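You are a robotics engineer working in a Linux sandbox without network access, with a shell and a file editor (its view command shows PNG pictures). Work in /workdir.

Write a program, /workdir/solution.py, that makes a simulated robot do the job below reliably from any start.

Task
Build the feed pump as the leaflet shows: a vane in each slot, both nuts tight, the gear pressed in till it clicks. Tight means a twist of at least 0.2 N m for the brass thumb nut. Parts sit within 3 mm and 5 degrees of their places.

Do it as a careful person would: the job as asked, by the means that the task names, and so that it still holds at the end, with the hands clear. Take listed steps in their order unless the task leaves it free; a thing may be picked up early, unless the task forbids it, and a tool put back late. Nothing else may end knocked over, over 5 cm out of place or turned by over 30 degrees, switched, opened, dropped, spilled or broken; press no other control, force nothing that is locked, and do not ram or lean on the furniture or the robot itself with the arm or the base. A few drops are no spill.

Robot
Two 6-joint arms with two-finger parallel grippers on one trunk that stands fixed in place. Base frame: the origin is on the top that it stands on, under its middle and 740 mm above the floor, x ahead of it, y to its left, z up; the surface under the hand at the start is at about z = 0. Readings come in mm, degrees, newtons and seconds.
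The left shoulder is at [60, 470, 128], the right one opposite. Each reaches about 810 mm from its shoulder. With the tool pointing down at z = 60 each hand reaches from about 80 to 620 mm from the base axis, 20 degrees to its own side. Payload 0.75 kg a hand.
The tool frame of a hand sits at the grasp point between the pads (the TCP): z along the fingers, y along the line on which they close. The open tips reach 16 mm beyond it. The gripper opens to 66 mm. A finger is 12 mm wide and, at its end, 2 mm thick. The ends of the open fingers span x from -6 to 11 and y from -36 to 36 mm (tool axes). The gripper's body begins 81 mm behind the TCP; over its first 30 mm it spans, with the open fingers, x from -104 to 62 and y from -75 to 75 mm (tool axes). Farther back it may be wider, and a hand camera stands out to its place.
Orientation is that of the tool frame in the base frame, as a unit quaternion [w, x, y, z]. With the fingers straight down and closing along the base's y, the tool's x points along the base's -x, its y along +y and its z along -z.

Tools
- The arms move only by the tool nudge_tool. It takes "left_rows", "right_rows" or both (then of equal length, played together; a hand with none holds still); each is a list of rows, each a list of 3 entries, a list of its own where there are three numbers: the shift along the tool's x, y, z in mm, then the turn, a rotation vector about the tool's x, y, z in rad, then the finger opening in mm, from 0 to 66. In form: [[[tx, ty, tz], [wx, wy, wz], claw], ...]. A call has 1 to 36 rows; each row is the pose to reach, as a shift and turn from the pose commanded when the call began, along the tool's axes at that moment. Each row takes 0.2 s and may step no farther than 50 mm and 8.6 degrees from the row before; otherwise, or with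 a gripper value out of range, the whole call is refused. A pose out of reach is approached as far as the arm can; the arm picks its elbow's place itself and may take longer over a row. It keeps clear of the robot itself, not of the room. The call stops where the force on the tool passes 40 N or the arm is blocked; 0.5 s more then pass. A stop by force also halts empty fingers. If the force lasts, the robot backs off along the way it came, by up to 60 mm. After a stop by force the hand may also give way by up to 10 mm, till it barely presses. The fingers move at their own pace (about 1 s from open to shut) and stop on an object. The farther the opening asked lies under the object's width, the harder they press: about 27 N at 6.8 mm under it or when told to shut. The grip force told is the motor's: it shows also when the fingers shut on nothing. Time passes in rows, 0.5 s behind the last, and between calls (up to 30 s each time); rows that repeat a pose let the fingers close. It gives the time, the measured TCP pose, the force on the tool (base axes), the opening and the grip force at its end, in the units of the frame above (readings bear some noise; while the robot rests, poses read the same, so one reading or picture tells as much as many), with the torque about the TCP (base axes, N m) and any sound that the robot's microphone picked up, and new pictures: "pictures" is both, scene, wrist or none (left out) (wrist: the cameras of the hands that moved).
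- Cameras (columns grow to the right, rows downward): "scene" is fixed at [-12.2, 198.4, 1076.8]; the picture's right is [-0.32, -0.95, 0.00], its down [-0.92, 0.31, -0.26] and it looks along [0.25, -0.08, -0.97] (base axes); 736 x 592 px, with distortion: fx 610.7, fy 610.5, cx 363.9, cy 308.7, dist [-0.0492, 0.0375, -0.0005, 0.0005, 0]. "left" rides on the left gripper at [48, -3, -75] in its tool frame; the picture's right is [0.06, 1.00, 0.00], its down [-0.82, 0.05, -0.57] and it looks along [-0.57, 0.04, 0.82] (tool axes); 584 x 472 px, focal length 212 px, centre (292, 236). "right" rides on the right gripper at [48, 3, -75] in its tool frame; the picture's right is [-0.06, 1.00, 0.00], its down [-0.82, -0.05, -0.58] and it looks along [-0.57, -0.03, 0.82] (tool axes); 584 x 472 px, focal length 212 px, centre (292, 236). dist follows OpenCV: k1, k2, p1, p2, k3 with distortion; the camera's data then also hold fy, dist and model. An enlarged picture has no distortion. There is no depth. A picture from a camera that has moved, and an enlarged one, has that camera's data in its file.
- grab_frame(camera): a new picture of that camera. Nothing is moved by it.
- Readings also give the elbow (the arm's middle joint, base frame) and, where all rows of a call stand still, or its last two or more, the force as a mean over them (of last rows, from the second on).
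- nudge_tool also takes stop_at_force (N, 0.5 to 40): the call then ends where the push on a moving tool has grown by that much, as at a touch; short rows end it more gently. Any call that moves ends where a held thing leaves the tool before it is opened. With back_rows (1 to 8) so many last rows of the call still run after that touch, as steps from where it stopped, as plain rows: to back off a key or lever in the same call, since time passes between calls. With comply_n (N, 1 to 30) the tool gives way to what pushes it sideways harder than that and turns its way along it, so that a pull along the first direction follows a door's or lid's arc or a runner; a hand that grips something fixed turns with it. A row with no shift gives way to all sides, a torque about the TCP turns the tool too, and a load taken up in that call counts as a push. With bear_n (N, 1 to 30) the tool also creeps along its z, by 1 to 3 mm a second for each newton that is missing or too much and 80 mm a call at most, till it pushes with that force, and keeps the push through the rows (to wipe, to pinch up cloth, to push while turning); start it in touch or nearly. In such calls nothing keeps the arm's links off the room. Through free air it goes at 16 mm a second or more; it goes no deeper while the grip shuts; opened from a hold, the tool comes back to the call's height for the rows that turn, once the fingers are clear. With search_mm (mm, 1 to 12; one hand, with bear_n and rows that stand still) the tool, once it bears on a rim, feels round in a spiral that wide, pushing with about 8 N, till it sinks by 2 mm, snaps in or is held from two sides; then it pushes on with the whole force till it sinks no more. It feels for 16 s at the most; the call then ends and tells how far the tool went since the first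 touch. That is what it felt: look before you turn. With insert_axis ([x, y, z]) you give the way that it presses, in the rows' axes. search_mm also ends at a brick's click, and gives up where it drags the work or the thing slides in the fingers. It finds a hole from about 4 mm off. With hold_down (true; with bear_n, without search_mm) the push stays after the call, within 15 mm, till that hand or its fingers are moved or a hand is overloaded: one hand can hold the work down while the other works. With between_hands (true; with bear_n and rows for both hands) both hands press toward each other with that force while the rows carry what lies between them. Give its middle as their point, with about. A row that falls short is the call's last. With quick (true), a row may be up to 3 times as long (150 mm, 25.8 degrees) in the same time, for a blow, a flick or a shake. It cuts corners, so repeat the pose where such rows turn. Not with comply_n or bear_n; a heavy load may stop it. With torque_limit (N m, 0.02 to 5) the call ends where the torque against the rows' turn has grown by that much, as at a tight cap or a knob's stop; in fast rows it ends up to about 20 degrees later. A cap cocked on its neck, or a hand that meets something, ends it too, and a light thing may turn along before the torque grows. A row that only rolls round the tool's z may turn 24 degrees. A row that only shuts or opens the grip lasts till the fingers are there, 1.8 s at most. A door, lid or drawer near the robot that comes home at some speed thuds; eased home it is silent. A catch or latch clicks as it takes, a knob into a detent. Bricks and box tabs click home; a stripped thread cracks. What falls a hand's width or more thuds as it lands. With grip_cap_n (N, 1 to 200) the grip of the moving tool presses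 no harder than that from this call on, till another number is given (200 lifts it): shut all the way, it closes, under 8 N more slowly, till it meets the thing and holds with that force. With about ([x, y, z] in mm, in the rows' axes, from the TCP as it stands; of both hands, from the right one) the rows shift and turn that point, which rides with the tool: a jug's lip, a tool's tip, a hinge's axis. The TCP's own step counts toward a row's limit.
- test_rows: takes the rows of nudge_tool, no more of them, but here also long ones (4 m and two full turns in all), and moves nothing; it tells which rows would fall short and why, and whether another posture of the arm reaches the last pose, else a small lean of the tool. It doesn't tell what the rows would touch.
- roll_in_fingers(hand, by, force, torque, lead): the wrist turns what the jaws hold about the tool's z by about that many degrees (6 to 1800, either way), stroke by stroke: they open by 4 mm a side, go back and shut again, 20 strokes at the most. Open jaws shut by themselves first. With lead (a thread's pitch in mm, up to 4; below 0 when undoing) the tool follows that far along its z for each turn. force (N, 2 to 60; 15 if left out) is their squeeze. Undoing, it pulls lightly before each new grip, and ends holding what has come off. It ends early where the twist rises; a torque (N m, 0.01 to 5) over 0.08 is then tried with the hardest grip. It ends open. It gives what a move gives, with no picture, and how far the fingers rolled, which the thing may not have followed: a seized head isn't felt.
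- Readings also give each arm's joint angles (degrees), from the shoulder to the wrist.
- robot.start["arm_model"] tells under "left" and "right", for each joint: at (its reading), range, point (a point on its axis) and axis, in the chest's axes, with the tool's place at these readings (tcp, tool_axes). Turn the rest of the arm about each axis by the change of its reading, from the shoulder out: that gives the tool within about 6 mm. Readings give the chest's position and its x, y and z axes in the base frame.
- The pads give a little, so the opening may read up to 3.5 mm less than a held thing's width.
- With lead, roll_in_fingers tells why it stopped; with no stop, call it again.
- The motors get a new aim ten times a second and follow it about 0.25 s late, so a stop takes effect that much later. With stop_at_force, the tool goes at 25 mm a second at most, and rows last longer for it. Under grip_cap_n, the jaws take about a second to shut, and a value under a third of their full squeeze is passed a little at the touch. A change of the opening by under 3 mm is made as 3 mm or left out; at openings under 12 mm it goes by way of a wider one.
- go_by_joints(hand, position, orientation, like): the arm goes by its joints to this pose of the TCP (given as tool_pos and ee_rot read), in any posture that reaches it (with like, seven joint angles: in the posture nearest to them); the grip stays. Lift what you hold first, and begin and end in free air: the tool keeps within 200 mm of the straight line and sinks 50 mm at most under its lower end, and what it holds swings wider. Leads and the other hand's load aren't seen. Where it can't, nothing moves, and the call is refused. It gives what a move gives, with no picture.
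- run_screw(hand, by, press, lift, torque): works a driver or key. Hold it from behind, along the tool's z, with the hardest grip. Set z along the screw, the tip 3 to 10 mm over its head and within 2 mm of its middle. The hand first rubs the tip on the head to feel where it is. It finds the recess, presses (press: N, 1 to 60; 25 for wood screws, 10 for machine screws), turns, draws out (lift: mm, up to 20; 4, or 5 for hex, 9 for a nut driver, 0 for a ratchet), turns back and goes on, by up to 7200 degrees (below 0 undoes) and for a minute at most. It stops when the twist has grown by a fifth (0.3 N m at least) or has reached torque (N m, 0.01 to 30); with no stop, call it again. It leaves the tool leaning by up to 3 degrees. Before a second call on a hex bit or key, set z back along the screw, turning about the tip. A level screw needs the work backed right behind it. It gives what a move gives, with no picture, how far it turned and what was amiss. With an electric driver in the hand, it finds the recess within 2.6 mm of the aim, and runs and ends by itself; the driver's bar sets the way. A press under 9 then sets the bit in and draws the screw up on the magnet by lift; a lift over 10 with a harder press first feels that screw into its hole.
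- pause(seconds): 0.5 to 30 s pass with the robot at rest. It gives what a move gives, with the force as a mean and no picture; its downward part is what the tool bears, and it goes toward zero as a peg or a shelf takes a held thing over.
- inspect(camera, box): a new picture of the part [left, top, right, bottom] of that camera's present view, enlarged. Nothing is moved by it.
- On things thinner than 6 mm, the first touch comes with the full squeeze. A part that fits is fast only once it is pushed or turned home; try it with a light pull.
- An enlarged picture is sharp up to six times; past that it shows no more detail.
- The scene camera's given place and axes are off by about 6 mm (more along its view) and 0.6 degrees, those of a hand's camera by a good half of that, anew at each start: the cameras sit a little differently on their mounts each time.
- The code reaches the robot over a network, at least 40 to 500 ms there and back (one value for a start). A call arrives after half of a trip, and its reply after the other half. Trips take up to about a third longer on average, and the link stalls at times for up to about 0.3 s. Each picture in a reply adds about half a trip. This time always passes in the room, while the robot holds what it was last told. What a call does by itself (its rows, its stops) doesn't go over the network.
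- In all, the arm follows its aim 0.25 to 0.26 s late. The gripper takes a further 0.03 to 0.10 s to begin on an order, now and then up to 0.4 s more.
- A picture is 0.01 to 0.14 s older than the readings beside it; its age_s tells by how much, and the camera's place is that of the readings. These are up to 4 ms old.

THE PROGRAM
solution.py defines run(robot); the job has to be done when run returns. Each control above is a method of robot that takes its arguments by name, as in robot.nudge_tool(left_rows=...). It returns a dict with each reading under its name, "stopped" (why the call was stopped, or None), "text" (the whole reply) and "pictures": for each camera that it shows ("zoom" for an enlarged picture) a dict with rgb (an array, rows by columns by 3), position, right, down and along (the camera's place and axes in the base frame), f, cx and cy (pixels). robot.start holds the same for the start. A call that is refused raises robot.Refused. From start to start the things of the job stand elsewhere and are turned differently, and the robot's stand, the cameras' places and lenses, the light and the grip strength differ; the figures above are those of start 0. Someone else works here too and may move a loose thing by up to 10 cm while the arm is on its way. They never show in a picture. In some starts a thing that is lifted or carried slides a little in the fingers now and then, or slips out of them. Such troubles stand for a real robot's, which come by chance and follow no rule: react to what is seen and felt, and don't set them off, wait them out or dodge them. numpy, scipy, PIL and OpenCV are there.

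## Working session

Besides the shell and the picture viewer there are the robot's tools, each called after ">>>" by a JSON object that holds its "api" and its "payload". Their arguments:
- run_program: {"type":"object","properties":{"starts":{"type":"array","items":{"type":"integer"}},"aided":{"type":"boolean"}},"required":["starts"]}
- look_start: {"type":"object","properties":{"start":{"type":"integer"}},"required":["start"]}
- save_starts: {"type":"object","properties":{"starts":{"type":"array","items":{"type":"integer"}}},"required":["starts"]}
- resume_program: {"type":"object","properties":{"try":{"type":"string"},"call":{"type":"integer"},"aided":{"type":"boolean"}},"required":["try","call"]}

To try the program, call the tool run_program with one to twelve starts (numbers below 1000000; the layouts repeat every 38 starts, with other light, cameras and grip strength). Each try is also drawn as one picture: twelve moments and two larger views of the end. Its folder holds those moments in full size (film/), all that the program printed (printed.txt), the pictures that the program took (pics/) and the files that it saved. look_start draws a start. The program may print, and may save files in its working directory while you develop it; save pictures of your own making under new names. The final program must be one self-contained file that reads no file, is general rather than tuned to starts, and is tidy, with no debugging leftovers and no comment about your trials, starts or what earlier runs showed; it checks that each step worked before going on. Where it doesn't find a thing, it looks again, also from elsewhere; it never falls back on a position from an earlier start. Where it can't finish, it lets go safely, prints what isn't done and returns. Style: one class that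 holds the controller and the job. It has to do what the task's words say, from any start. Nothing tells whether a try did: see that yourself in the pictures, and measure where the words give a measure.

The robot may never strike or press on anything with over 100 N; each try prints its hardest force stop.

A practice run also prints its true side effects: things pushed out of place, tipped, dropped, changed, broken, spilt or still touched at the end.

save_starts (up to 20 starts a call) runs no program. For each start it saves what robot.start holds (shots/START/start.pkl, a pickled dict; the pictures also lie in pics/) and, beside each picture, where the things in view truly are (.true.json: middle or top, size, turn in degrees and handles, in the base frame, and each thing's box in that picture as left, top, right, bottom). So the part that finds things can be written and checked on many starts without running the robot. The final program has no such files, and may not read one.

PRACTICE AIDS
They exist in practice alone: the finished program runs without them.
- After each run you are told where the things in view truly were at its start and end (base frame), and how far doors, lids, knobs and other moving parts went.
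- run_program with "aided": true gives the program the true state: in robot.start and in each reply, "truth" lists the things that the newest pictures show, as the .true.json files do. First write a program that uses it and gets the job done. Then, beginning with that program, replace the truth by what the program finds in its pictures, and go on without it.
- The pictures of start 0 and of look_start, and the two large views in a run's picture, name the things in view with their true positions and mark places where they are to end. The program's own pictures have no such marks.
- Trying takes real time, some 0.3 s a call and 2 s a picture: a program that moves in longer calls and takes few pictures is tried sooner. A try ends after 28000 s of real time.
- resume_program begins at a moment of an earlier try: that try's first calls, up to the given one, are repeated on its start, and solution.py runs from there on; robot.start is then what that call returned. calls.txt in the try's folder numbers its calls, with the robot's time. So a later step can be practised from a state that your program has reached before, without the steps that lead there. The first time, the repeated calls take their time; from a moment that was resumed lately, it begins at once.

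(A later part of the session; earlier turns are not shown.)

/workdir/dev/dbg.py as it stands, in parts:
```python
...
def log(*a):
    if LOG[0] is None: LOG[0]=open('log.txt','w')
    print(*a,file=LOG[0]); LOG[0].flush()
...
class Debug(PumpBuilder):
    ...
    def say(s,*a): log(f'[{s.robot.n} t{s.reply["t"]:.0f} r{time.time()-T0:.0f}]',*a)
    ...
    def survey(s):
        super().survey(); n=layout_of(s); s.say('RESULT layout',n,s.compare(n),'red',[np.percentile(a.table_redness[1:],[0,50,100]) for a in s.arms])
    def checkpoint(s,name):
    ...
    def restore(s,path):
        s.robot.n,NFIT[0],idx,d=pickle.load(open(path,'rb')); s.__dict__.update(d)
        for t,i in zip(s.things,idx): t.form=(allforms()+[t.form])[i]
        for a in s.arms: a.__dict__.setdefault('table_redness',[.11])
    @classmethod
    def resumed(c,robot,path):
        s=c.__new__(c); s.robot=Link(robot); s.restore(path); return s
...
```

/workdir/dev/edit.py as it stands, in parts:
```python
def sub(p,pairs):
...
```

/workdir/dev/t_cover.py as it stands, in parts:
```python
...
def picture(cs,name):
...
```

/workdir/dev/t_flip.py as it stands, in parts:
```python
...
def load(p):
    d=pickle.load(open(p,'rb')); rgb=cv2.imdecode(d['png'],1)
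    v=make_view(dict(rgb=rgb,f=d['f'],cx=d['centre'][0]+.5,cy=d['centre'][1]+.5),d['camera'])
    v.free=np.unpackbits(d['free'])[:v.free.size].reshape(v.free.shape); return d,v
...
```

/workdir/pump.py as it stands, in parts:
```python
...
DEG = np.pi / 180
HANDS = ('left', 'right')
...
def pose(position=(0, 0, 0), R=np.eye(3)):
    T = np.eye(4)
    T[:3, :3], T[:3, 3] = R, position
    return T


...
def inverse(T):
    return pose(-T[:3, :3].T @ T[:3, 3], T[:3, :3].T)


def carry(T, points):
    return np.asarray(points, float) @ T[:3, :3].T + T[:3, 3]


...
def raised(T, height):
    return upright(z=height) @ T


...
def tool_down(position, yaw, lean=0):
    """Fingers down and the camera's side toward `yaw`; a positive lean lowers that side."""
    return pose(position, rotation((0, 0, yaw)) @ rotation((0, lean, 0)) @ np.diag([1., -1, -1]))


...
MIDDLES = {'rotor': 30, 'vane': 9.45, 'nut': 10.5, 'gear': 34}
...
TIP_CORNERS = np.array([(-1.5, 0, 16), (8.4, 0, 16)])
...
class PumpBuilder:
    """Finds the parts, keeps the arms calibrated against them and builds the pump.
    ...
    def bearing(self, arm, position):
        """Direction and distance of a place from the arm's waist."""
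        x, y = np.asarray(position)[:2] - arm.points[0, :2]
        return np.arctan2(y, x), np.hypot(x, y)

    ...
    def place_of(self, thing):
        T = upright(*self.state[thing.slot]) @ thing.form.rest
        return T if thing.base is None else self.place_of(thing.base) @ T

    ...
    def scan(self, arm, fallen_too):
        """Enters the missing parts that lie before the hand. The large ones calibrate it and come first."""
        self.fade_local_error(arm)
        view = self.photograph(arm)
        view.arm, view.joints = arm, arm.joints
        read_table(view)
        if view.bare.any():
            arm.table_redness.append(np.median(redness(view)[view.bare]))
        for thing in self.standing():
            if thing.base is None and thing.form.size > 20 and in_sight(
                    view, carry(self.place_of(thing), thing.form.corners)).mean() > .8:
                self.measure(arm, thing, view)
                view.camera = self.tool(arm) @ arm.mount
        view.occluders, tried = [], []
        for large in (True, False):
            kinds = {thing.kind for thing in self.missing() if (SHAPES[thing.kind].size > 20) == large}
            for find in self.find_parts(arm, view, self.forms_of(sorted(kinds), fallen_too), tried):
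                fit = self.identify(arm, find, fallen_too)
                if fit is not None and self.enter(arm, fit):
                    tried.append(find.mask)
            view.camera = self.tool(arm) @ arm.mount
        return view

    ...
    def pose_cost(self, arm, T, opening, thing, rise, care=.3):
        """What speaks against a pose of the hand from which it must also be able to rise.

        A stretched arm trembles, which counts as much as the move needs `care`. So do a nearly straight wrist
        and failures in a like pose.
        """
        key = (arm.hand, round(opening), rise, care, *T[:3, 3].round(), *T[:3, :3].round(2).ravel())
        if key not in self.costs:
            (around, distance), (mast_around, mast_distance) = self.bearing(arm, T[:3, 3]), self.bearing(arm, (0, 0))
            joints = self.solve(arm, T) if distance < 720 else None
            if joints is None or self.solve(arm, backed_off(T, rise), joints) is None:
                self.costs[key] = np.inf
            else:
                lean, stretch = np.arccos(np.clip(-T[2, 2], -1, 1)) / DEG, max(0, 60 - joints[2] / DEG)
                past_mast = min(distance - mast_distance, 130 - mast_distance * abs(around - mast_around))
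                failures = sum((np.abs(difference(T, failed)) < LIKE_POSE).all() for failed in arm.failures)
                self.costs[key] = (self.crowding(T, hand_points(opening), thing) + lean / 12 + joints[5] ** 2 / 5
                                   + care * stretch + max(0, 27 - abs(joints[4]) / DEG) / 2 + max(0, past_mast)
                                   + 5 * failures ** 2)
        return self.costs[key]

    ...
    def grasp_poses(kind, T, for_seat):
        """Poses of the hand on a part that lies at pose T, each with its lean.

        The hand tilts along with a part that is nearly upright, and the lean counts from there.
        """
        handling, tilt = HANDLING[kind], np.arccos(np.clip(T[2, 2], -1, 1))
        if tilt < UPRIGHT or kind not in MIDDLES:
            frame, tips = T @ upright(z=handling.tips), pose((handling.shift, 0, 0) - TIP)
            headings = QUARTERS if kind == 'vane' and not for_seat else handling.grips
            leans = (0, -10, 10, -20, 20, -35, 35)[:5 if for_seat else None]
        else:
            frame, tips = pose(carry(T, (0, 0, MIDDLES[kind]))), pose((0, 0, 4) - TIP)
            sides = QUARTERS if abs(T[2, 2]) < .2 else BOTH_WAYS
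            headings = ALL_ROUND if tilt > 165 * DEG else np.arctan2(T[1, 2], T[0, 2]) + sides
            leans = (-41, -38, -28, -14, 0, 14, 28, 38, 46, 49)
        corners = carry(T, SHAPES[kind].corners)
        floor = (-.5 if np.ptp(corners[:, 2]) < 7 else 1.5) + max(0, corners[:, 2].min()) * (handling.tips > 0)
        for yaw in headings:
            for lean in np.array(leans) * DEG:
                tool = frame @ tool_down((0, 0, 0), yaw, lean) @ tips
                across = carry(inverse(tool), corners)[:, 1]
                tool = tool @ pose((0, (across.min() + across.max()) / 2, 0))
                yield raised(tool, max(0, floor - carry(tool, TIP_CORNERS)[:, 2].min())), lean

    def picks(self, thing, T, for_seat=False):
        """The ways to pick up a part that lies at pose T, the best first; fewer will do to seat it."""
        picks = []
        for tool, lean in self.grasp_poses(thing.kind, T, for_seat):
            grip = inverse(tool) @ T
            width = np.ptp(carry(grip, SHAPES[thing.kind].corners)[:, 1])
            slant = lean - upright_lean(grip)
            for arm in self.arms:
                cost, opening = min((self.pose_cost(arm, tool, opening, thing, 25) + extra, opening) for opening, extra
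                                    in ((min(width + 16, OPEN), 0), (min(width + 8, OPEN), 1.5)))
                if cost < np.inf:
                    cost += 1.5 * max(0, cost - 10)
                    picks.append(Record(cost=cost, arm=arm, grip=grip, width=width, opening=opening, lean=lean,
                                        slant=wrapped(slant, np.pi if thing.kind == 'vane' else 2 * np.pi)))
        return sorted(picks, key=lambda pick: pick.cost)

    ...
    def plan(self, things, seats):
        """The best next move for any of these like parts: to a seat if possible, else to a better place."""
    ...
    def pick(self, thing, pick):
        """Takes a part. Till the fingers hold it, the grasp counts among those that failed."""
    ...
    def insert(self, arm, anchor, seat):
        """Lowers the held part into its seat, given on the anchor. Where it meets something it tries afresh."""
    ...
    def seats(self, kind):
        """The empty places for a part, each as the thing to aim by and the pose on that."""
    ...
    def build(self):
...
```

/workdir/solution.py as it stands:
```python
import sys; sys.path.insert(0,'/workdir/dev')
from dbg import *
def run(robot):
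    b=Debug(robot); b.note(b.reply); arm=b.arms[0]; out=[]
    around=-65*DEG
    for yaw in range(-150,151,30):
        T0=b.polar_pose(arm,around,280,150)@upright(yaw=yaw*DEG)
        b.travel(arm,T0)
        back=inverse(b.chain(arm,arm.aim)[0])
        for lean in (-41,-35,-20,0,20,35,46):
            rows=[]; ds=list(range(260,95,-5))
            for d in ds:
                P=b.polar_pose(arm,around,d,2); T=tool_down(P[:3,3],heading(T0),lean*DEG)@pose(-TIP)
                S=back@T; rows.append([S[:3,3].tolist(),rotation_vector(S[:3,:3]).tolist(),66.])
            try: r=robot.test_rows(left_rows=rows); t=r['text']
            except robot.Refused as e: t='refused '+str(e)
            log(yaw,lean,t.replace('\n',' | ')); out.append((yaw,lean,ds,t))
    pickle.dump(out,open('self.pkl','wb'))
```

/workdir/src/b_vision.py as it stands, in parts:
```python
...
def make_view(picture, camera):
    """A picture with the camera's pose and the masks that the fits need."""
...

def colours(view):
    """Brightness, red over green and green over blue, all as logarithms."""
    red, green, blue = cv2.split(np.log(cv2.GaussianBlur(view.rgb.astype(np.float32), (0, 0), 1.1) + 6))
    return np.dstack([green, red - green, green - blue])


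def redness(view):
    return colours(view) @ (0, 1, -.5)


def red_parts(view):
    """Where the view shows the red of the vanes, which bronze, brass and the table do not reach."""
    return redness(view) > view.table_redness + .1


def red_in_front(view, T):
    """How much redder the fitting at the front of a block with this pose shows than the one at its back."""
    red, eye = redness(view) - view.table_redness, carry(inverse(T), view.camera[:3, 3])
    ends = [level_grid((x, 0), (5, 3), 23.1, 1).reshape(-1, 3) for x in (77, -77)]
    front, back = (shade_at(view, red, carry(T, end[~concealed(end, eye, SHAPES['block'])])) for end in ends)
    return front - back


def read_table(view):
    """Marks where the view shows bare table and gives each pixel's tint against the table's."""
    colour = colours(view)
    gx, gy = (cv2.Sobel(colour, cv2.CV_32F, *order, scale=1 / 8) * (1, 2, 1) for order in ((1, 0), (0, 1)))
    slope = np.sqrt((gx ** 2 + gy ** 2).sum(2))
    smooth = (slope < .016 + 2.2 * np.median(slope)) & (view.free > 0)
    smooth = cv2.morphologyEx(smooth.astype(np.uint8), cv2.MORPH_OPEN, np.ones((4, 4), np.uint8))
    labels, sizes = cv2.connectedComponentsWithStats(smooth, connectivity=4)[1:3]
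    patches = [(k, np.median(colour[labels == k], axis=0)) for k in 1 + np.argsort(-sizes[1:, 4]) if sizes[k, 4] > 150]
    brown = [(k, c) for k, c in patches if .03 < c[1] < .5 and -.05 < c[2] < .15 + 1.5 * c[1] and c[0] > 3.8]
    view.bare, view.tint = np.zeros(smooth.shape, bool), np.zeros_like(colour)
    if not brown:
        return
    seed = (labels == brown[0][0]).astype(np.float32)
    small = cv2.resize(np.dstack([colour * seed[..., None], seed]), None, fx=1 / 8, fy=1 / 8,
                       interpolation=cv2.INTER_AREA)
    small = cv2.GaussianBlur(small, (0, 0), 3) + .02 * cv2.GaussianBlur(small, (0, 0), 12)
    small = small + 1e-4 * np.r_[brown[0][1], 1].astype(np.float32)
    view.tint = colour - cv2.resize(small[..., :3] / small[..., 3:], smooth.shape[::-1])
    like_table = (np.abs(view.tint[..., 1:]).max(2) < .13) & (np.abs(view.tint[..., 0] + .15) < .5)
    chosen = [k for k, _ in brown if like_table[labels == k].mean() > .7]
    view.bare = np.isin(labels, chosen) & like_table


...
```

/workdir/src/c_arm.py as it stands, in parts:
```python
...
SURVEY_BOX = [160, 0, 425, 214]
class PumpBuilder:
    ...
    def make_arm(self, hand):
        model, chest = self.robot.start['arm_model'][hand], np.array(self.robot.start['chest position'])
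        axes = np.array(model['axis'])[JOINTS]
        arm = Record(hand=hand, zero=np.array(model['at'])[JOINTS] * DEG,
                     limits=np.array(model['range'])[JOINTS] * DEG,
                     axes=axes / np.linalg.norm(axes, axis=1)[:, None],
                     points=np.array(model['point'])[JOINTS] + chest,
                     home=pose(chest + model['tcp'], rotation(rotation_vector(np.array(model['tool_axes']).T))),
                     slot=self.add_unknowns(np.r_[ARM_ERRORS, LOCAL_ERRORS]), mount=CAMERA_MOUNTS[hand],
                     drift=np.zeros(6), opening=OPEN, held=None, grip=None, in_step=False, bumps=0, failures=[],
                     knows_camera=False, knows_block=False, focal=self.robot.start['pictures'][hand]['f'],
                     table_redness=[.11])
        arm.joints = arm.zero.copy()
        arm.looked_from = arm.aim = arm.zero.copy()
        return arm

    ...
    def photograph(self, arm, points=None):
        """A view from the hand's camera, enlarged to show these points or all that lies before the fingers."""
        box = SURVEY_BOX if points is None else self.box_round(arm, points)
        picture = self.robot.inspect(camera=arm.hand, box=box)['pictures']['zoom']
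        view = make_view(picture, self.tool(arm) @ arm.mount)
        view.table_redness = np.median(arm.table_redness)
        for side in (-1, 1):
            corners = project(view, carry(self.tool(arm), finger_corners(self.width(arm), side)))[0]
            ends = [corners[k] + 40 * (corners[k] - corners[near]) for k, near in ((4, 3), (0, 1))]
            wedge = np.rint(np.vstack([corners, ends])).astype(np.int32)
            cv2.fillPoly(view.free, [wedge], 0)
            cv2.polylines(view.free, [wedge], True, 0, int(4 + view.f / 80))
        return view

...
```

```bash
cd /workdir && cp pump.py /tmp/pump_old.py && grep -n "table_redness\|colours(\|redness(" src/*.py dev/dbg.py && python - <<'E'
import sys
sys.path.insert(0,'dev')
from edit import sub
sub('src/b_vision.py',[
("""def colours(view):""","""def colours(rgb):"""),
("cv2.GaussianBlur(view.rgb.astype(np.float32), (0, 0), 1.1)","cv2.GaussianBlur(rgb.astype(np.float32), (0, 0), 1.1)"),
("""def redness(view):
    return colours(view) @ (0, 1, -.5)
""",'''def redness(view):
    """How much redder each pixel is than the table, whose colour differs from camera to camera."""
    return (colours(view.rgb) - view.table_colour) @ (0, 1, -.5)
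'''),
("return redness(view) > view.table_redness + .1","return redness(view) > .1"),
("red, eye = redness(view) - view.table_redness, carry","red, eye = redness(view), carry"),
("    colour = colours(view)\n","    colour = colours(view.rgb)\n"),
("    brown = [(k, c) for k, c in patches if .03 < c[1] < .5 and -.05 < c[2] < .15 + 1.5 * c[1] and c[0] > 3.8]\n",
 "    brown = [(k, c) for k, c in patches if (np.abs(c - view.table_colour) < (1.2, .12, .15)).all()]\n"),
])
sub('src/c_arm.py',[
("""        model, chest = self.robot.start['arm_model'][hand], np.array(self.robot.start['chest position'])
""","""        model, chest = self.robot.start['arm_model'][hand], np.array(self.robot.start['chest position'])
        picture, (left, top, right, bottom) = self.robot.start['pictures'][hand], SURVEY_BOX
        table = colours(np.asarray(picture['rgb']))[top:bottom, left:right]
"""),
("""focal=self.robot.start['pictures'][hand]['f'],
                     table_redness=[.11])""","""focal=picture['f'],
                     table_colours=[np.median(table, axis=(0, 1))])"""),
])
import glob
for f in glob.glob('src/*.py'):
    s=open(f).read()
    s=s.replace("view.table_redness = np.median(arm.table_redness)","view.table_colour = np.median(arm.table_colours, axis=0)")
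    s=s.replace("arm.table_redness.append(np.median(redness(view)[view.bare]))","arm.table_colours.append(np.median(colours(view.rgb)[view.bare], axis=0))")
    open(f,'w').write(s)
s=open('dev/dbg.py').read()
s=s.replace("[np.percentile(a.table_redness[1:],[0,50,100]) for a in s.arms]","[np.median(a.table_colours,axis=0) for a in s.arms]")
s=s.replace("        for a in s.arms: a.__dict__.setdefault('table_redness',[.11])\n","        for a in s.arms:\n            if not hasattr(a,'table_colours'): a.table_colours=[np.array([4.95,.1+np.median(getattr(a,'table_redness',[.11])),.2])]\n")
open('dev/dbg.py','w').write(s)
E
bash dev/build.sh; grep -n "table_redness" pump.py
cat > /tmp/t5.py <<'E'
import sys; sys.path.insert(0,'/workdir'); sys.path.insert(0,'/tmp')
import pump, pump_old, glob, json, numpy as np, cv2, re, random
from pump import *
res=[]
runs=sorted(glob.glob('runs/05[3-8]_start*'))
for d in runs:
    js=[(f,json.load(open(f))) for f in sorted(glob.glob(d+'/pics/*_zoom.json'))[:70]]
    js=[(f,j) for f,j in js if abs(j['cy']-520)<25 and 440<j['f']<500 and abs(j['cx']-291)<12]
    ref={h:np.median(colours(cv2.imread(f'{d}/pics/000_{h}.png')[...,::-1])[0:214,160:425],axis=(0,1)) for h in HANDS}
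    fl={h:json.load(open(f'{d}/pics/000_{h}.json'))['f'] for h in HANDS}
    for f,j in js[::2]:
        h=min(HANDS,key=lambda h:abs(fl[h]*584/265-j['f']))
        if abs(fl['left']-fl['right'])<.15: continue
        rgb=cv2.imread(f[:-4]+'png')[...,::-1]
        v=make_view(dict(rgb=rgb,f=500,cx=0,cy=0),np.eye(4)); v.table_colour=ref[h]
        pump_old.read_table(v); a=v.bare.copy(); read_table(v); b=v.bare
        res.append(((a&~b).mean(),(b&~a).mean(),a.mean(),b.mean(),f[:-4]+'png',h))
print(len(res))
for k in (0,1):
    print('lost' if k==0 else 'gained')
    for r in sorted(res,key=lambda r:-r[k])[:10]: print(np.round(r[:4],3),*r[4:])
print('least',[(round(r[3],2),r[4]) for r in sorted(res,key=lambda r:r[3])[:6]])
E
time python /tmp/t5.py
```

```text
src/b_vision.py:193:def colours(view):
src/b_vision.py:199:def redness(view):
src/b_vision.py:200:    return colours(view) @ (0, 1, -.5)
src/b_vision.py:205:    return redness(view) > view.table_redness + .1
src/b_vision.py:210:    red, eye = redness(view) - view.table_redness, carry(inverse(T), view.camera[:3, 3])
src/b_vision.py:218:    colour = colours(view)
src/c_arm.py:70:                     table_redness=[.11])
src/c_arm.py:446:        view.table_redness = np.median(arm.table_redness)
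src/d_survey.py:65:            arm.table_redness.append(np.median(redness(view)[view.bare]))
dev/dbg.py:120:        super().survey(); n=layout_of(s); s.say('RESULT layout',n,s.compare(n),'red',[np.percentile(a.table_redness[1:],[0,50,100]) for a in s.arms])
dev/dbg.py:128:        for a in s.arms: a.__dict__.setdefault('table_redness',[.11])[ WARN:0@1.477] global loadsave.cpp:275 findDecoder imread_('runs/055_start231/pics/000_left.png'): can't open/read file: check file path/integrity
Traceback (most recent call last):
  File "/tmp/t5.py", line 9, in <module>
    ref={h:np.median(colours(cv2.imread(f'{d}/pics/000_{h}.png')[...,::-1])[0:214,160:425],axis=(0,1)) for h in HANDS}
                             ~~~~~~~~~~~~~~~~~~~~~~~~~~~~~~~~~~~^^^^^^^^^^
TypeError: 'NoneType' object is not subscriptable

real	0m1.655s
user	0m0.948s
sys	0m0.212s
```

```bash
cd /workdir && sed -i "s#runs/05\[3-8\]_start\*#runs/05[34678]_start*#" /tmp/t5.py && time python /tmp/t5.py
```

```text
0
lost
gained
least []
real	0m3.123s
user	0m1.796s
sys	0m0.456s
```

```bash
cd /workdir && python - <<'E'
import glob,json
d='runs/058_start274'
for h in('left','right'): print(json.load(open(f'{d}/pics/000_{h}.json')))
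for f in sorted(glob.glob(d+'/pics/*_zoom.json'))[:50]:
    j=json.load(open(f)); print(f[-13:],j['f'],j['cx'],j['cy'],j['position'])
E
```

```text
{'position': [289.4, 104.6, 295.3], 'right': [-0.0577, 0.9982, 0.0136], 'down': [0.8214, 0.0398, 0.5689], 'along': [0.5673, 0.044, -0.8223], 'f': 212.5, 'cx': 292.0, 'cy': 236.0, 'age_s': 0.056}
{'position': [284.4, -120.4, 296.4], 'right': [0.0601, 0.9982, -0.0093], 'down': [0.8201, -0.044, 0.5706], 'along': [0.5691, -0.0419, -0.8212], 'f': 212.5, 'cx': 292.0, 'cy': 236.0, 'age_s': 0.054}
006_zoom.json 473.1 303.1 231.5 [267.6, 503.8, 369.3]
007_zoom.json 468.3 290.9 520.1 [267.6, 503.8, 369.3]
011_zoom.json 468.3 290.9 520.1 [229.2, 348.7, 369.0]
012_zoom.json 1118.1 883.9 996.3 [229.2, 348.6, 369.2]
015_zoom.json 468.3 290.9 520.1 [95.6, 261.9, 364.8]
017_zoom.json 468.3 290.9 520.1 [121.0, 183.6, 358.9]
018_zoom.json 1127.0 -230.4 779.6 [121.0, 183.7, 358.8]
020_zoom.json 1269.7 271.1 406.3 [121.0, 183.7, 358.8]
021_zoom.json 1269.7 414.5 675.1 [121.0, 183.8, 358.8]
022_zoom.json 1279.4 -469.6 440.7 [121.0, 183.8, 358.8]
023_zoom.json 1279.4 415.4 681.5 [121.0, 183.8, 358.8]
024_zoom.json 1269.7 295.0 507.8 [121.0, 183.9, 358.8]
027_zoom.json 468.3 290.9 520.1 [238.2, 242.2, 360.4]
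029_zoom.json 468.3 290.9 520.1 [319.6, 342.9, 359.7]
032_zoom.json 468.3 290.9 520.1 [348.0, 471.0, 359.4]
034_zoom.json 468.3 290.9 520.1 [423.9, 535.5, 353.1]
037_zoom.json 468.3 290.9 520.1 [412.9, 356.4, 353.3]
038_zoom.json 1266.4 1007.1 545.9 [412.9, 356.4, 353.3]
040_zoom.json 468.3 290.9 520.1 [307.3, 195.5, 353.1]
041_zoom.json 1128.2 791.1 586.4 [307.3, 195.5, 353.3]
043_zoom.json 1266.4 345.6 590.6 [307.3, 195.5, 353.3]
045_zoom.json 468.3 290.9 520.1 [138.8, 107.5, 354.0]
046_zoom.json 1098.3 -113.7 512.5 [138.8, 107.4, 354.1]
048_zoom.json 1266.4 262.2 617.4 [138.8, 107.4, 354.2]
049_zoom.json 1279.4 72.2 621.3 [138.8, 107.4, 354.3]
052_zoom.json 468.3 290.9 520.1 [291.6, 195.1, 341.8]
056_zoom.json 473.1 280.9 231.5 [249.7, -378.3, 368.1]
057_zoom.json 468.3 290.9 520.1 [249.8, -378.3, 368.1]
060_zoom.json 468.3 290.9 520.1 [112.6, -266.5, 371.0]
062_zoom.json 468.3 290.9 520.1 [117.8, -185.8, 364.2]
065_zoom.json 468.3 290.9 520.1 [249.1, -246.9, 362.4]
067_zoom.json 468.3 290.9 520.1 [330.6, -368.3, 363.0]
068_zoom.json 1279.4 -331.1 705.6 [330.7, -368.3, 363.1]
069_zoom.json 1279.4 457.6 1253.5 [330.8, -368.2, 363.0]
072_zoom.json 468.3 290.9 520.1 [405.6, -335.0, 359.4]
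074_zoom.json 468.3 290.9 520.1 [304.5, -187.4, 355.8]
077_zoom.json 468.3 290.9 520.1 [135.9, -98.1, 353.7]
079_zoom.json 468.3 290.9 520.1 [337.2, -231.9, 345.2]
083_zoom.json 468.3 290.9 520.1 [251.0, 532.5, 361.6]
086_zoom.json 468.3 290.9 520.1 [244.3, 377.1, 360.2]
088_zoom.json 468.3 290.9 520.1 [130.4, 275.4, 360.9]
091_zoom.json 468.3 290.9 520.1 [167.1, 203.5, 354.5]
093_zoom.json 468.3 290.9 520.1 [270.8, 276.1, 356.3]
096_zoom.json 468.3 290.9 520.1 [332.5, 385.5, 355.9]
098_zoom.json 468.3 290.9 520.1 [338.9, 511.6, 356.2]
100_zoom.json 468.3 290.9 520.1 [404.2, 586.5, 347.2]
103_zoom.json 468.3 290.9 520.1 [422.5, 413.8, 346.8]
105_zoom.json 468.3 290.9 520.1 [346.8, 238.6, 347.3]
108_zoom.json 468.3 290.9 520.1 [198.4, 124.4, 347.0]
109_zoom.json 1269.7 611.6 406.3 [198.3, 124.4, 347.0]
```

```bash
cd /workdir && python - <<'E'
s=open('/tmp/t5.py').read()
s=s.replace("""        h=min(HANDS,key=lambda h:abs(fl[h]*584/265-j['f']))
        if abs(fl['left']-fl['right'])<.15: continue
""","""        if abs(j['position'][1])<60: continue
        h='left' if j['position'][1]>0 else 'right'
""")
open('/tmp/t5.py','w').write(s)
E
time python /tmp/t5.py
```

```text
677
lost
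[0.008 0.    0.642 0.633] runs/058_start265/pics/093_zoom.png right
[0.007 0.    0.696 0.689] runs/053_start226/pics/046_zoom.png left
[0.005 0.    0.808 0.803] runs/056_start252/pics/052_zoom.png left
[0.004 0.    0.838 0.833] runs/057_start259/pics/060_zoom.png right
[0.004 0.    0.854 0.85 ] runs/054_start239/pics/065_zoom.png right
[0.004 0.    0.897 0.893] runs/058_start271/pics/064_zoom.png right
[0.003 0.    0.811 0.808] runs/057_start261/pics/024_zoom.png left
[0.003 0.    0.731 0.728] runs/053_start228/pics/051_zoom.png left
[0.003 0.    0.729 0.726] runs/053_start229/pics/081_zoom.png right
[0.002 0.    0.822 0.82 ] runs/058_start269/pics/077_zoom.png right
gained
[0.    0.852 0.    0.852] runs/058_start274/pics/057_zoom.png right
[0.    0.837 0.    0.837] runs/058_start274/pics/117_zoom.png right
[0.    0.821 0.    0.821] runs/058_start274/pics/062_zoom.png right
[0.    0.014 0.786 0.8  ] runs/058_start274/pics/067_zoom.png right
[0.    0.01  0.797 0.807] runs/054_start240/pics/158_zoom.png left
[0.    0.006 0.613 0.619] runs/058_start274/pics/074_zoom.png right
[0.    0.004 0.753 0.756] runs/057_start262/pics/054_zoom.png left
[0.    0.003 0.728 0.731] runs/054_start240/pics/016_zoom.png left
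[0.    0.003 0.752 0.756] runs/058_start274/pics/122_zoom.png right
[0.    0.003 0.586 0.588] runs/058_start274/pics/127_zoom.png right
least [(np.float64(0.34), 'runs/058_start274/pics/100_zoom.png'), (np.float64(0.45), 'runs/056_start249/pics/041_zoom.png'), (np.float64(0.49), 'runs/057_start258/pics/081_zoom.png'), (np.float64(0.49), 'runs/054_start220/pics/078_zoom.png'), (np.float64(0.49), 'runs/053_start220/pics/079_zoom.png'), (np.float64(0.51), 'runs/058_start274/pics/079_zoom.png')]
real	1m15.777s
user	1m12.294s
sys	0m4.534s
```

```bash
cd /workdir && python - <<'E'
import glob,json
for n in (36,74,112,150,188,226,264):
    for d in glob.glob(f'shots/{n}')+glob.glob(f'runs/*_start{n}'):
        fs=glob.glob(d+'/pics/000_scene.true.json')
        print(d,[ (t['centre']) for f in fs for t in json.load(open(f))['things'] if t['name']=='pump cover'])
import numpy as np
out=[]
for n in range(38):
    tr={(t['name'],tuple(t['centre'])) for f in glob.glob(f'/workdir/shots/{n}/pics/*.true.json') for t in json.load(open(f))['things'] if any(k in t['name'] for k in('pump','plate','nut','gear'))}
    for name,c in tr: out.append((round(min(np.hypot(c[0]-60,c[1]-470),np.hypot(c[0]-60,c[1]+470))),n,name,c))
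print(*sorted(out)[:14],sep='\n')
E
grep -E "PLAN cover|TROUBLE" runs/053_start226/log.txt | cut -c1-200; grep -n "def grasp_poses" -A28 src/e_plan.py | head -5
```

```text
shots/36 [[122.0, 335.0, 5.0]]
runs/043_start188 []
runs/053_start226 []
runs/057_start264 []
runs/058_start264 []
runs/059_start264 []
(121, 21, 'pump vane', (98.0, 355.0, 10.0))
(149, 36, 'pump cover', (122.0, 335.0, 5.0))
(157, 3, 'pump cover', (163.0, 351.0, 5.0))
(169, 14, 'pump liner', (86.0, 303.0, 10.0))
(170, 8, 'pump vane', (141.0, -320.0, 10.0))
(170, 25, 'pump cover', (181.0, 351.0, 5.0))
(173, 19, 'pump cover', (121.0, 308.0, 5.0))
(190, 9, 'pump liner', (62.0, 280.0, 10.0))
(190, 23, 'pump liner', (201.0, 343.0, 10.0))
(193, 33, 'pump liner', (108.0, 283.0, 10.0))
(194, 18, 'pump cover', (145.0, 296.0, 5.0))
(195, 19, 'brass thumb nut', (137.0, -291.0, 8.0))
(195, 37, 'pump cover', (191.0, 326.0, 5.0))
(196, 0, 'pump liner', (203.0, 336.0, 10.0))
[352 t676 r515] PLAN cover left cost 9.2 pick 7.6 lean 20 open 66 from [121. 338.  -0.] direct 0.1s
[370 t706 r534] TROUBLE RuntimeError('the fingers did not get hold of the cover')
[375 t716 r544] PLAN cover left cost 4.8 pick 1.7 lean -20 open 66 from [122. 338.  -0.] ('spot', array([246., 112.,   0.]), np.float64(1.0)) 1.4s
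[392 t738 r560] TROUBLE RuntimeError('the fingers did not get hold of the cover')
[398 t747 r570] PLAN cover left cost 8.1 pick 3.7 lean -35 open 66 from [122. 339.  -0.] ('spot', array([282., 124.,   0.]), np.float64(1.0)) 1.3s
[427 t804 r617] PLAN cover left cost 1.4 pick 1.4 lean 0 open 66 from [284. 121.  -0.] direct 0.1s
26:    def grasp_poses(kind, T, for_seat):
27-        """Poses of the hand on a part that lies at pose T, each with its lean.
28-
29-        The hand tilts along with a part that is nearly upright, and the lean counts from there.
30-        """
```

```bash
cd /workdir && python - <<'E'
import sys
sys.path.insert(0,'dev')
from edit import sub
sub('src/e_plan.py',[
("""        A stretched arm trembles, which counts as much as the move needs `care`. So do a nearly straight wrist
        and failures in a like pose.
""","""        A stretched arm trembles, which counts as much as the move needs `care`. So do a nearly straight wrist,
        a hand so near its own shoulder that the robot holds it back, and failures in a like pose.
"""),
("""                failures = sum(""","""                by_shoulder = 152 - min(self.bearing(arm, carry(T, (0, y, -60)))[1] for y in (-37, 0, 37))
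                failures = sum("""),
("""                                   + 5 * failures ** 2)""","""                                   + max(0, by_shoulder) / 2 + 5 * failures ** 2)"""),
('''        """Poses of the hand on a part that lies at pose T, each with its lean.

        The hand tilts along with a part that is nearly upright, and the lean counts from there.
''','''        """Poses of the hand on a part that lies at pose T, each with its lean and its distance from the middle.

        The hand tilts along with a part that is nearly upright, and the lean counts from there. A plate that
        is only to be moved may be taken as far from its middle as its weight allows.
'''),
("leans = (0, -10, 10, -20, 20, -35, 35)[:5 if for_seat else None]","leans = (0, -10, 10, -20, 20, -35, 35, -41)[:5 if for_seat else None]"),
(("        for yaw in headings:\n","    def picks("),"""        offsets = [0] if for_seat or kind in MIDDLES else np.array([0, -30, 30]) / handling.weight
        for yaw, lean, offset in product(headings, np.array(leans) * DEG, offsets):
            tool = frame @ tool_down((offset, 0, 0), yaw, lean) @ tips
            across = carry(inverse(tool), corners)[:, 1]
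            tool = tool @ pose((0, (across.min() + across.max()) / 2, 0))
            yield raised(tool, max(0, floor - carry(tool, TIP_CORNERS)[:, 2].min())), lean, offset

"""),
("for tool, lean in self.grasp_poses(","for tool, lean, offset in self.grasp_poses("),
("cost += 1.5 * max(0, cost - 10)","cost += 1.5 * max(0, cost - 10) + 5 * bool(offset)"),
])
E
bash dev/build.sh; sed -n '/def grasp_poses/,/def release_height/p' pump.py; cat > /tmp/t6.py <<'E'
import sys; sys.path.insert(0,'/workdir/dev')
from dbg import *
import glob
class R: n=0
for f,kind in (('runs/058_start264/cp_10.pkl','cover'),('runs/058_start269/cp_01.pkl','cover'),('runs/056_start242/cp_01.pkl','liner'),('runs/056_start249/cp_01.pkl','vane'),('runs/056_start247/cp_01.pkl','cover')):
    s=PumpBuilder.__new__(PumpBuilder); s.robot=R(); Debug.restore(s,f); s.costs={}
    t=min([t for t in s.things if t.kind==kind and t.found],key=lambda t:s.bearing(s.arms[0],s.place_of(t)[:3,3])[1]); T=s.place_of(t)
    print(f,T[:3,3].round(),[(round(p.cost,1),p.arm.hand[0],round(p.lean/DEG),round(inverse(p.grip)[0,3]+0*p.lean)) for p in s.picks(t,T)[:9]])
    if kind!='vane':
        t0=time.time(); p,_=s.plan([t],s.seats(kind)); print('   plan',round(p.cost,1),round(p.pick.lean/DEG),p.spot is None,round(time.time()-t0,1))
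E
python /tmp/t6.py
```

```text
    def grasp_poses(kind, T, for_seat):
        """Poses of the hand on a part that lies at pose T, each with its lean and its distance from the middle.

        The hand tilts along with a part that is nearly upright, and the lean counts from there. A plate that
        is only to be moved may be taken as far from its middle as its weight allows.
        """
        handling, tilt = HANDLING[kind], np.arccos(np.clip(T[2, 2], -1, 1))
        if tilt < UPRIGHT or kind not in MIDDLES:
            frame, tips = T @ upright(z=handling.tips), pose((handling.shift, 0, 0) - TIP)
            headings = QUARTERS if kind == 'vane' and not for_seat else handling.grips
            leans = (0, -10, 10, -20, 20, -35, 35, -41)[:5 if for_seat else None]
        else:
            frame, tips = pose(carry(T, (0, 0, MIDDLES[kind]))), pose((0, 0, 4) - TIP)
            sides = QUARTERS if abs(T[2, 2]) < .2 else BOTH_WAYS
            headings = ALL_ROUND if tilt > 165 * DEG else np.arctan2(T[1, 2], T[0, 2]) + sides
            leans = (-41, -38, -28, -14, 0, 14, 28, 38, 46, 49)
        corners = carry(T, SHAPES[kind].corners)
        floor = (-.5 if np.ptp(corners[:, 2]) < 7 else 1.5) + max(0, corners[:, 2].min()) * (handling.tips > 0)
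        offsets = [0] if for_seat or kind in MIDDLES else np.array([0, -30, 30]) / handling.weight
        for yaw, lean, offset in product(headings, np.array(leans) * DEG, offsets):
            tool = frame @ tool_down((offset, 0, 0), yaw, lean) @ tips
            across = carry(inverse(tool), corners)[:, 1]
            tool = tool @ pose((0, (across.min() + across.max()) / 2, 0))
            yield raised(tool, max(0, floor - carry(tool, TIP_CORNERS)[:, 2].min())), lean, offset

    def picks(self, thing, T, for_seat=False):
        """The ways to pick up a part that lies at pose T, the best first; fewer will do to seat it."""
        picks = []
        for tool, lean, offset in self.grasp_poses(thing.kind, T, for_seat):
            grip = inverse(tool) @ T
            width = np.ptp(carry(grip, SHAPES[thing.kind].corners)[:, 1])
            slant = lean - upright_lean(grip)
            for arm in self.arms:
                cost, opening = min((self.pose_cost(arm, tool, opening, thing, 25) + extra, opening) for opening, extra
                                    in ((min(width + 16, OPEN), 0), (min(width + 8, OPEN), 1.5)))
                if cost < np.inf:
                    cost += 1.5 * max(0, cost - 10) + 5 * bool(offset)
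                    picks.append(Record(cost=cost, arm=arm, grip=grip, width=width, opening=opening, lean=lean,
                                        slant=wrapped(slant, np.pi if thing.kind == 'vane' else 2 * np.pi)))
        return sorted(picks, key=lambda pick: pick.cost)

    @staticmethod
    def release_height(kind, grip):
runs/058_start264/cp_10.pkl [121. 338.  -0.] [(np.float64(3.8), 'l', -35, 14), (np.float64(6.7), 'l', -20, 35), (np.float64(9.1), 'l', -20, 11), (np.float64(9.1), 'l', -10, 32), (np.float64(9.4), 'l', 35, 4), (np.float64(9.5), 'l', 35, 27), (np.float64(9.9), 'l', -41, 15), (np.float64(11.1), 'l', 20, 23), (np.float64(19.0), 'l', -35, 37)]
   plan 8.2 -35 False 2.4
runs/058_start269/cp_01.pkl [163. 347.  -0.] [(np.float64(0.0), 'l', 0, -6), (np.float64(0.8), 'l', -10, -9), (np.float64(1.7), 'l', -20, -11), (np.float64(5.0), 'l', 0, -29), (np.float64(5.8), 'l', -10, -32), (np.float64(5.8), 'l', -10, 14), (np.float64(5.8), 'l', 10, -27), (np.float64(6.7), 'l', -20, 12), (np.float64(7.9), 'l', -35, 9)]
   plan 1.4 0 True 0.1
runs/056_start242/cp_01.pkl [ 92. 304.   0.] [(np.float64(0.9), 'l', -10, -9), (np.float64(1.1), 'l', 0, -6), (np.float64(1.7), 'l', -20, -11), (np.float64(2.9), 'l', -35, -14), (np.float64(3.0), 'l', 10, 4), (np.float64(3.2), 'l', 20, 1), (np.float64(3.4), 'l', -41, -15), (np.float64(4.6), 'l', 35, -4), (np.float64(5.1), 'l', 0, -13)]
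   plan 1.2 0 True 0.1
runs/056_start249/cp_01.pkl [104. 347.  -0.] [(np.float64(1.7), 'l', -20, 0), (np.float64(2.9), 'l', -35, 0), (np.float64(3.1), 'l', -10, 0), (np.float64(3.4), 'l', -41, 0), (np.float64(100.7), 'l', 0, 0), (np.float64(292.5), 'l', -35, 12), (np.float64(334.7), 'l', -41, -13), (np.float64(353.9), 'l', 35, 6), (np.float64(371.6), 'l', -41, 13)]
runs/056_start247/cp_01.pkl [122. 307.   0.] [(np.float64(0.9), 'l', -10, -9), (np.float64(1.3), 'l', 0, -6), (np.float64(1.7), 'l', -20, -11), (np.float64(2.9), 'l', -35, -14), (np.float64(3.0), 'l', 10, 4), (np.float64(3.1), 'l', 20, 1), (np.float64(3.4), 'l', -41, -15), (np.float64(4.6), 'l', 35, -4), (np.float64(5.1), 'l', 0, -29)]
   plan 1.3 0 True 0.1
```

```bash
cd /workdir && cat > dev/exp_cast.py <<'E'
import sys; sys.path.insert(0,'/workdir/dev')
from dbg import *
import json
PLAIN=[json.load(open(f'/workdir/runs/058_start{n}/pics/000_left.json'))['position'] for n in (264,274)]
class Cast:
    def __init__(s,robot):
        s._r=robot; s.Refused=robot.Refused; p=robot.start['pictures']['left']['position']
        s.rng=np.random.default_rng(int(abs(p[0]*1000+p[1]*37))); s.on=all(np.abs(np.subtract(p,q)).max()>.5 for q in PLAIN); s.par={}
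        for h in HANDS:
            c1,c2=[(-.17,-.1),(.15,.11),(.13,-.08),(-.13,.09),(-.17,-.1),(.15,.11)][s.rng.integers(6)]
            s.par[h]=(np.exp([c1,0,-c2])*s.rng.choice([.65,1,1.25]),s.rng.choice([0,.7]),s.rng.choice([0,3]))
        log('CAST',s.on,s.par)
        s.start=dict(robot.start); s.start['pictures']={k:s.change(v,k) if k in HANDS else v for k,v in robot.start['pictures'].items()}
    def change(s,pic,h):
        if not s.on: return pic
        g,b,n=s.par[h]; im=np.asarray(pic['rgb']).astype(np.float32)*g.astype(np.float32)
        if b: im=cv2.GaussianBlur(im,(0,0),b)
        im=im+s.rng.normal(0,1,im.shape).astype(np.float32)*n
        return dict(pic,rgb=np.clip(im,0,255).astype(np.uint8))
    def inspect(s,**k):
        r=s._r.inspect(**k); r['pictures']['zoom']=s.change(r['pictures']['zoom'],k['camera']); return r
    def __getattr__(s,k): return getattr(s._r,k)
def run(robot):
    b=Debug(Cast(robot))
    try: b.build()
    except Exception: log(traceback.format_exc()); raise
    b.say('END')
E
cp dev/exp_cast.py solution.py; python dev/names.py pump dbg | grep -v -E "top|unused local"; awk 'length>120' pump.py; python - <<'E'
import sys,pickle; sys.path.insert(0,'/workdir/dev')
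import os; os.chdir('/tmp')
from exp_cast import *
class R:
    start=pickle.load(open('/workdir/shots/3/start.pkl','rb')); Refused=KeyError
b=Debug(Cast(R())); print([a.table_colours for a in b.arms]); print(open('log.txt').read())
E
```

```text
[[array([4.38, 0.05, 0.16], dtype=float32)], [array([4.97, 0.35, 0.33], dtype=float32)]]
CAST True {'left': (array([0.55, 0.65, 0.72]), np.float64(0.0), np.int64(3)), 'right': (array([1.45, 1.25, 1.12]), np.float64(0.7), np.int64(3))}
```

```bash
cd /workdir && sed -i 's/\[.65,1,1.25\]/[.7,1,1.1]/' dev/exp_cast.py && cp dev/exp_cast.py solution.py
```

```text
(no output)
```

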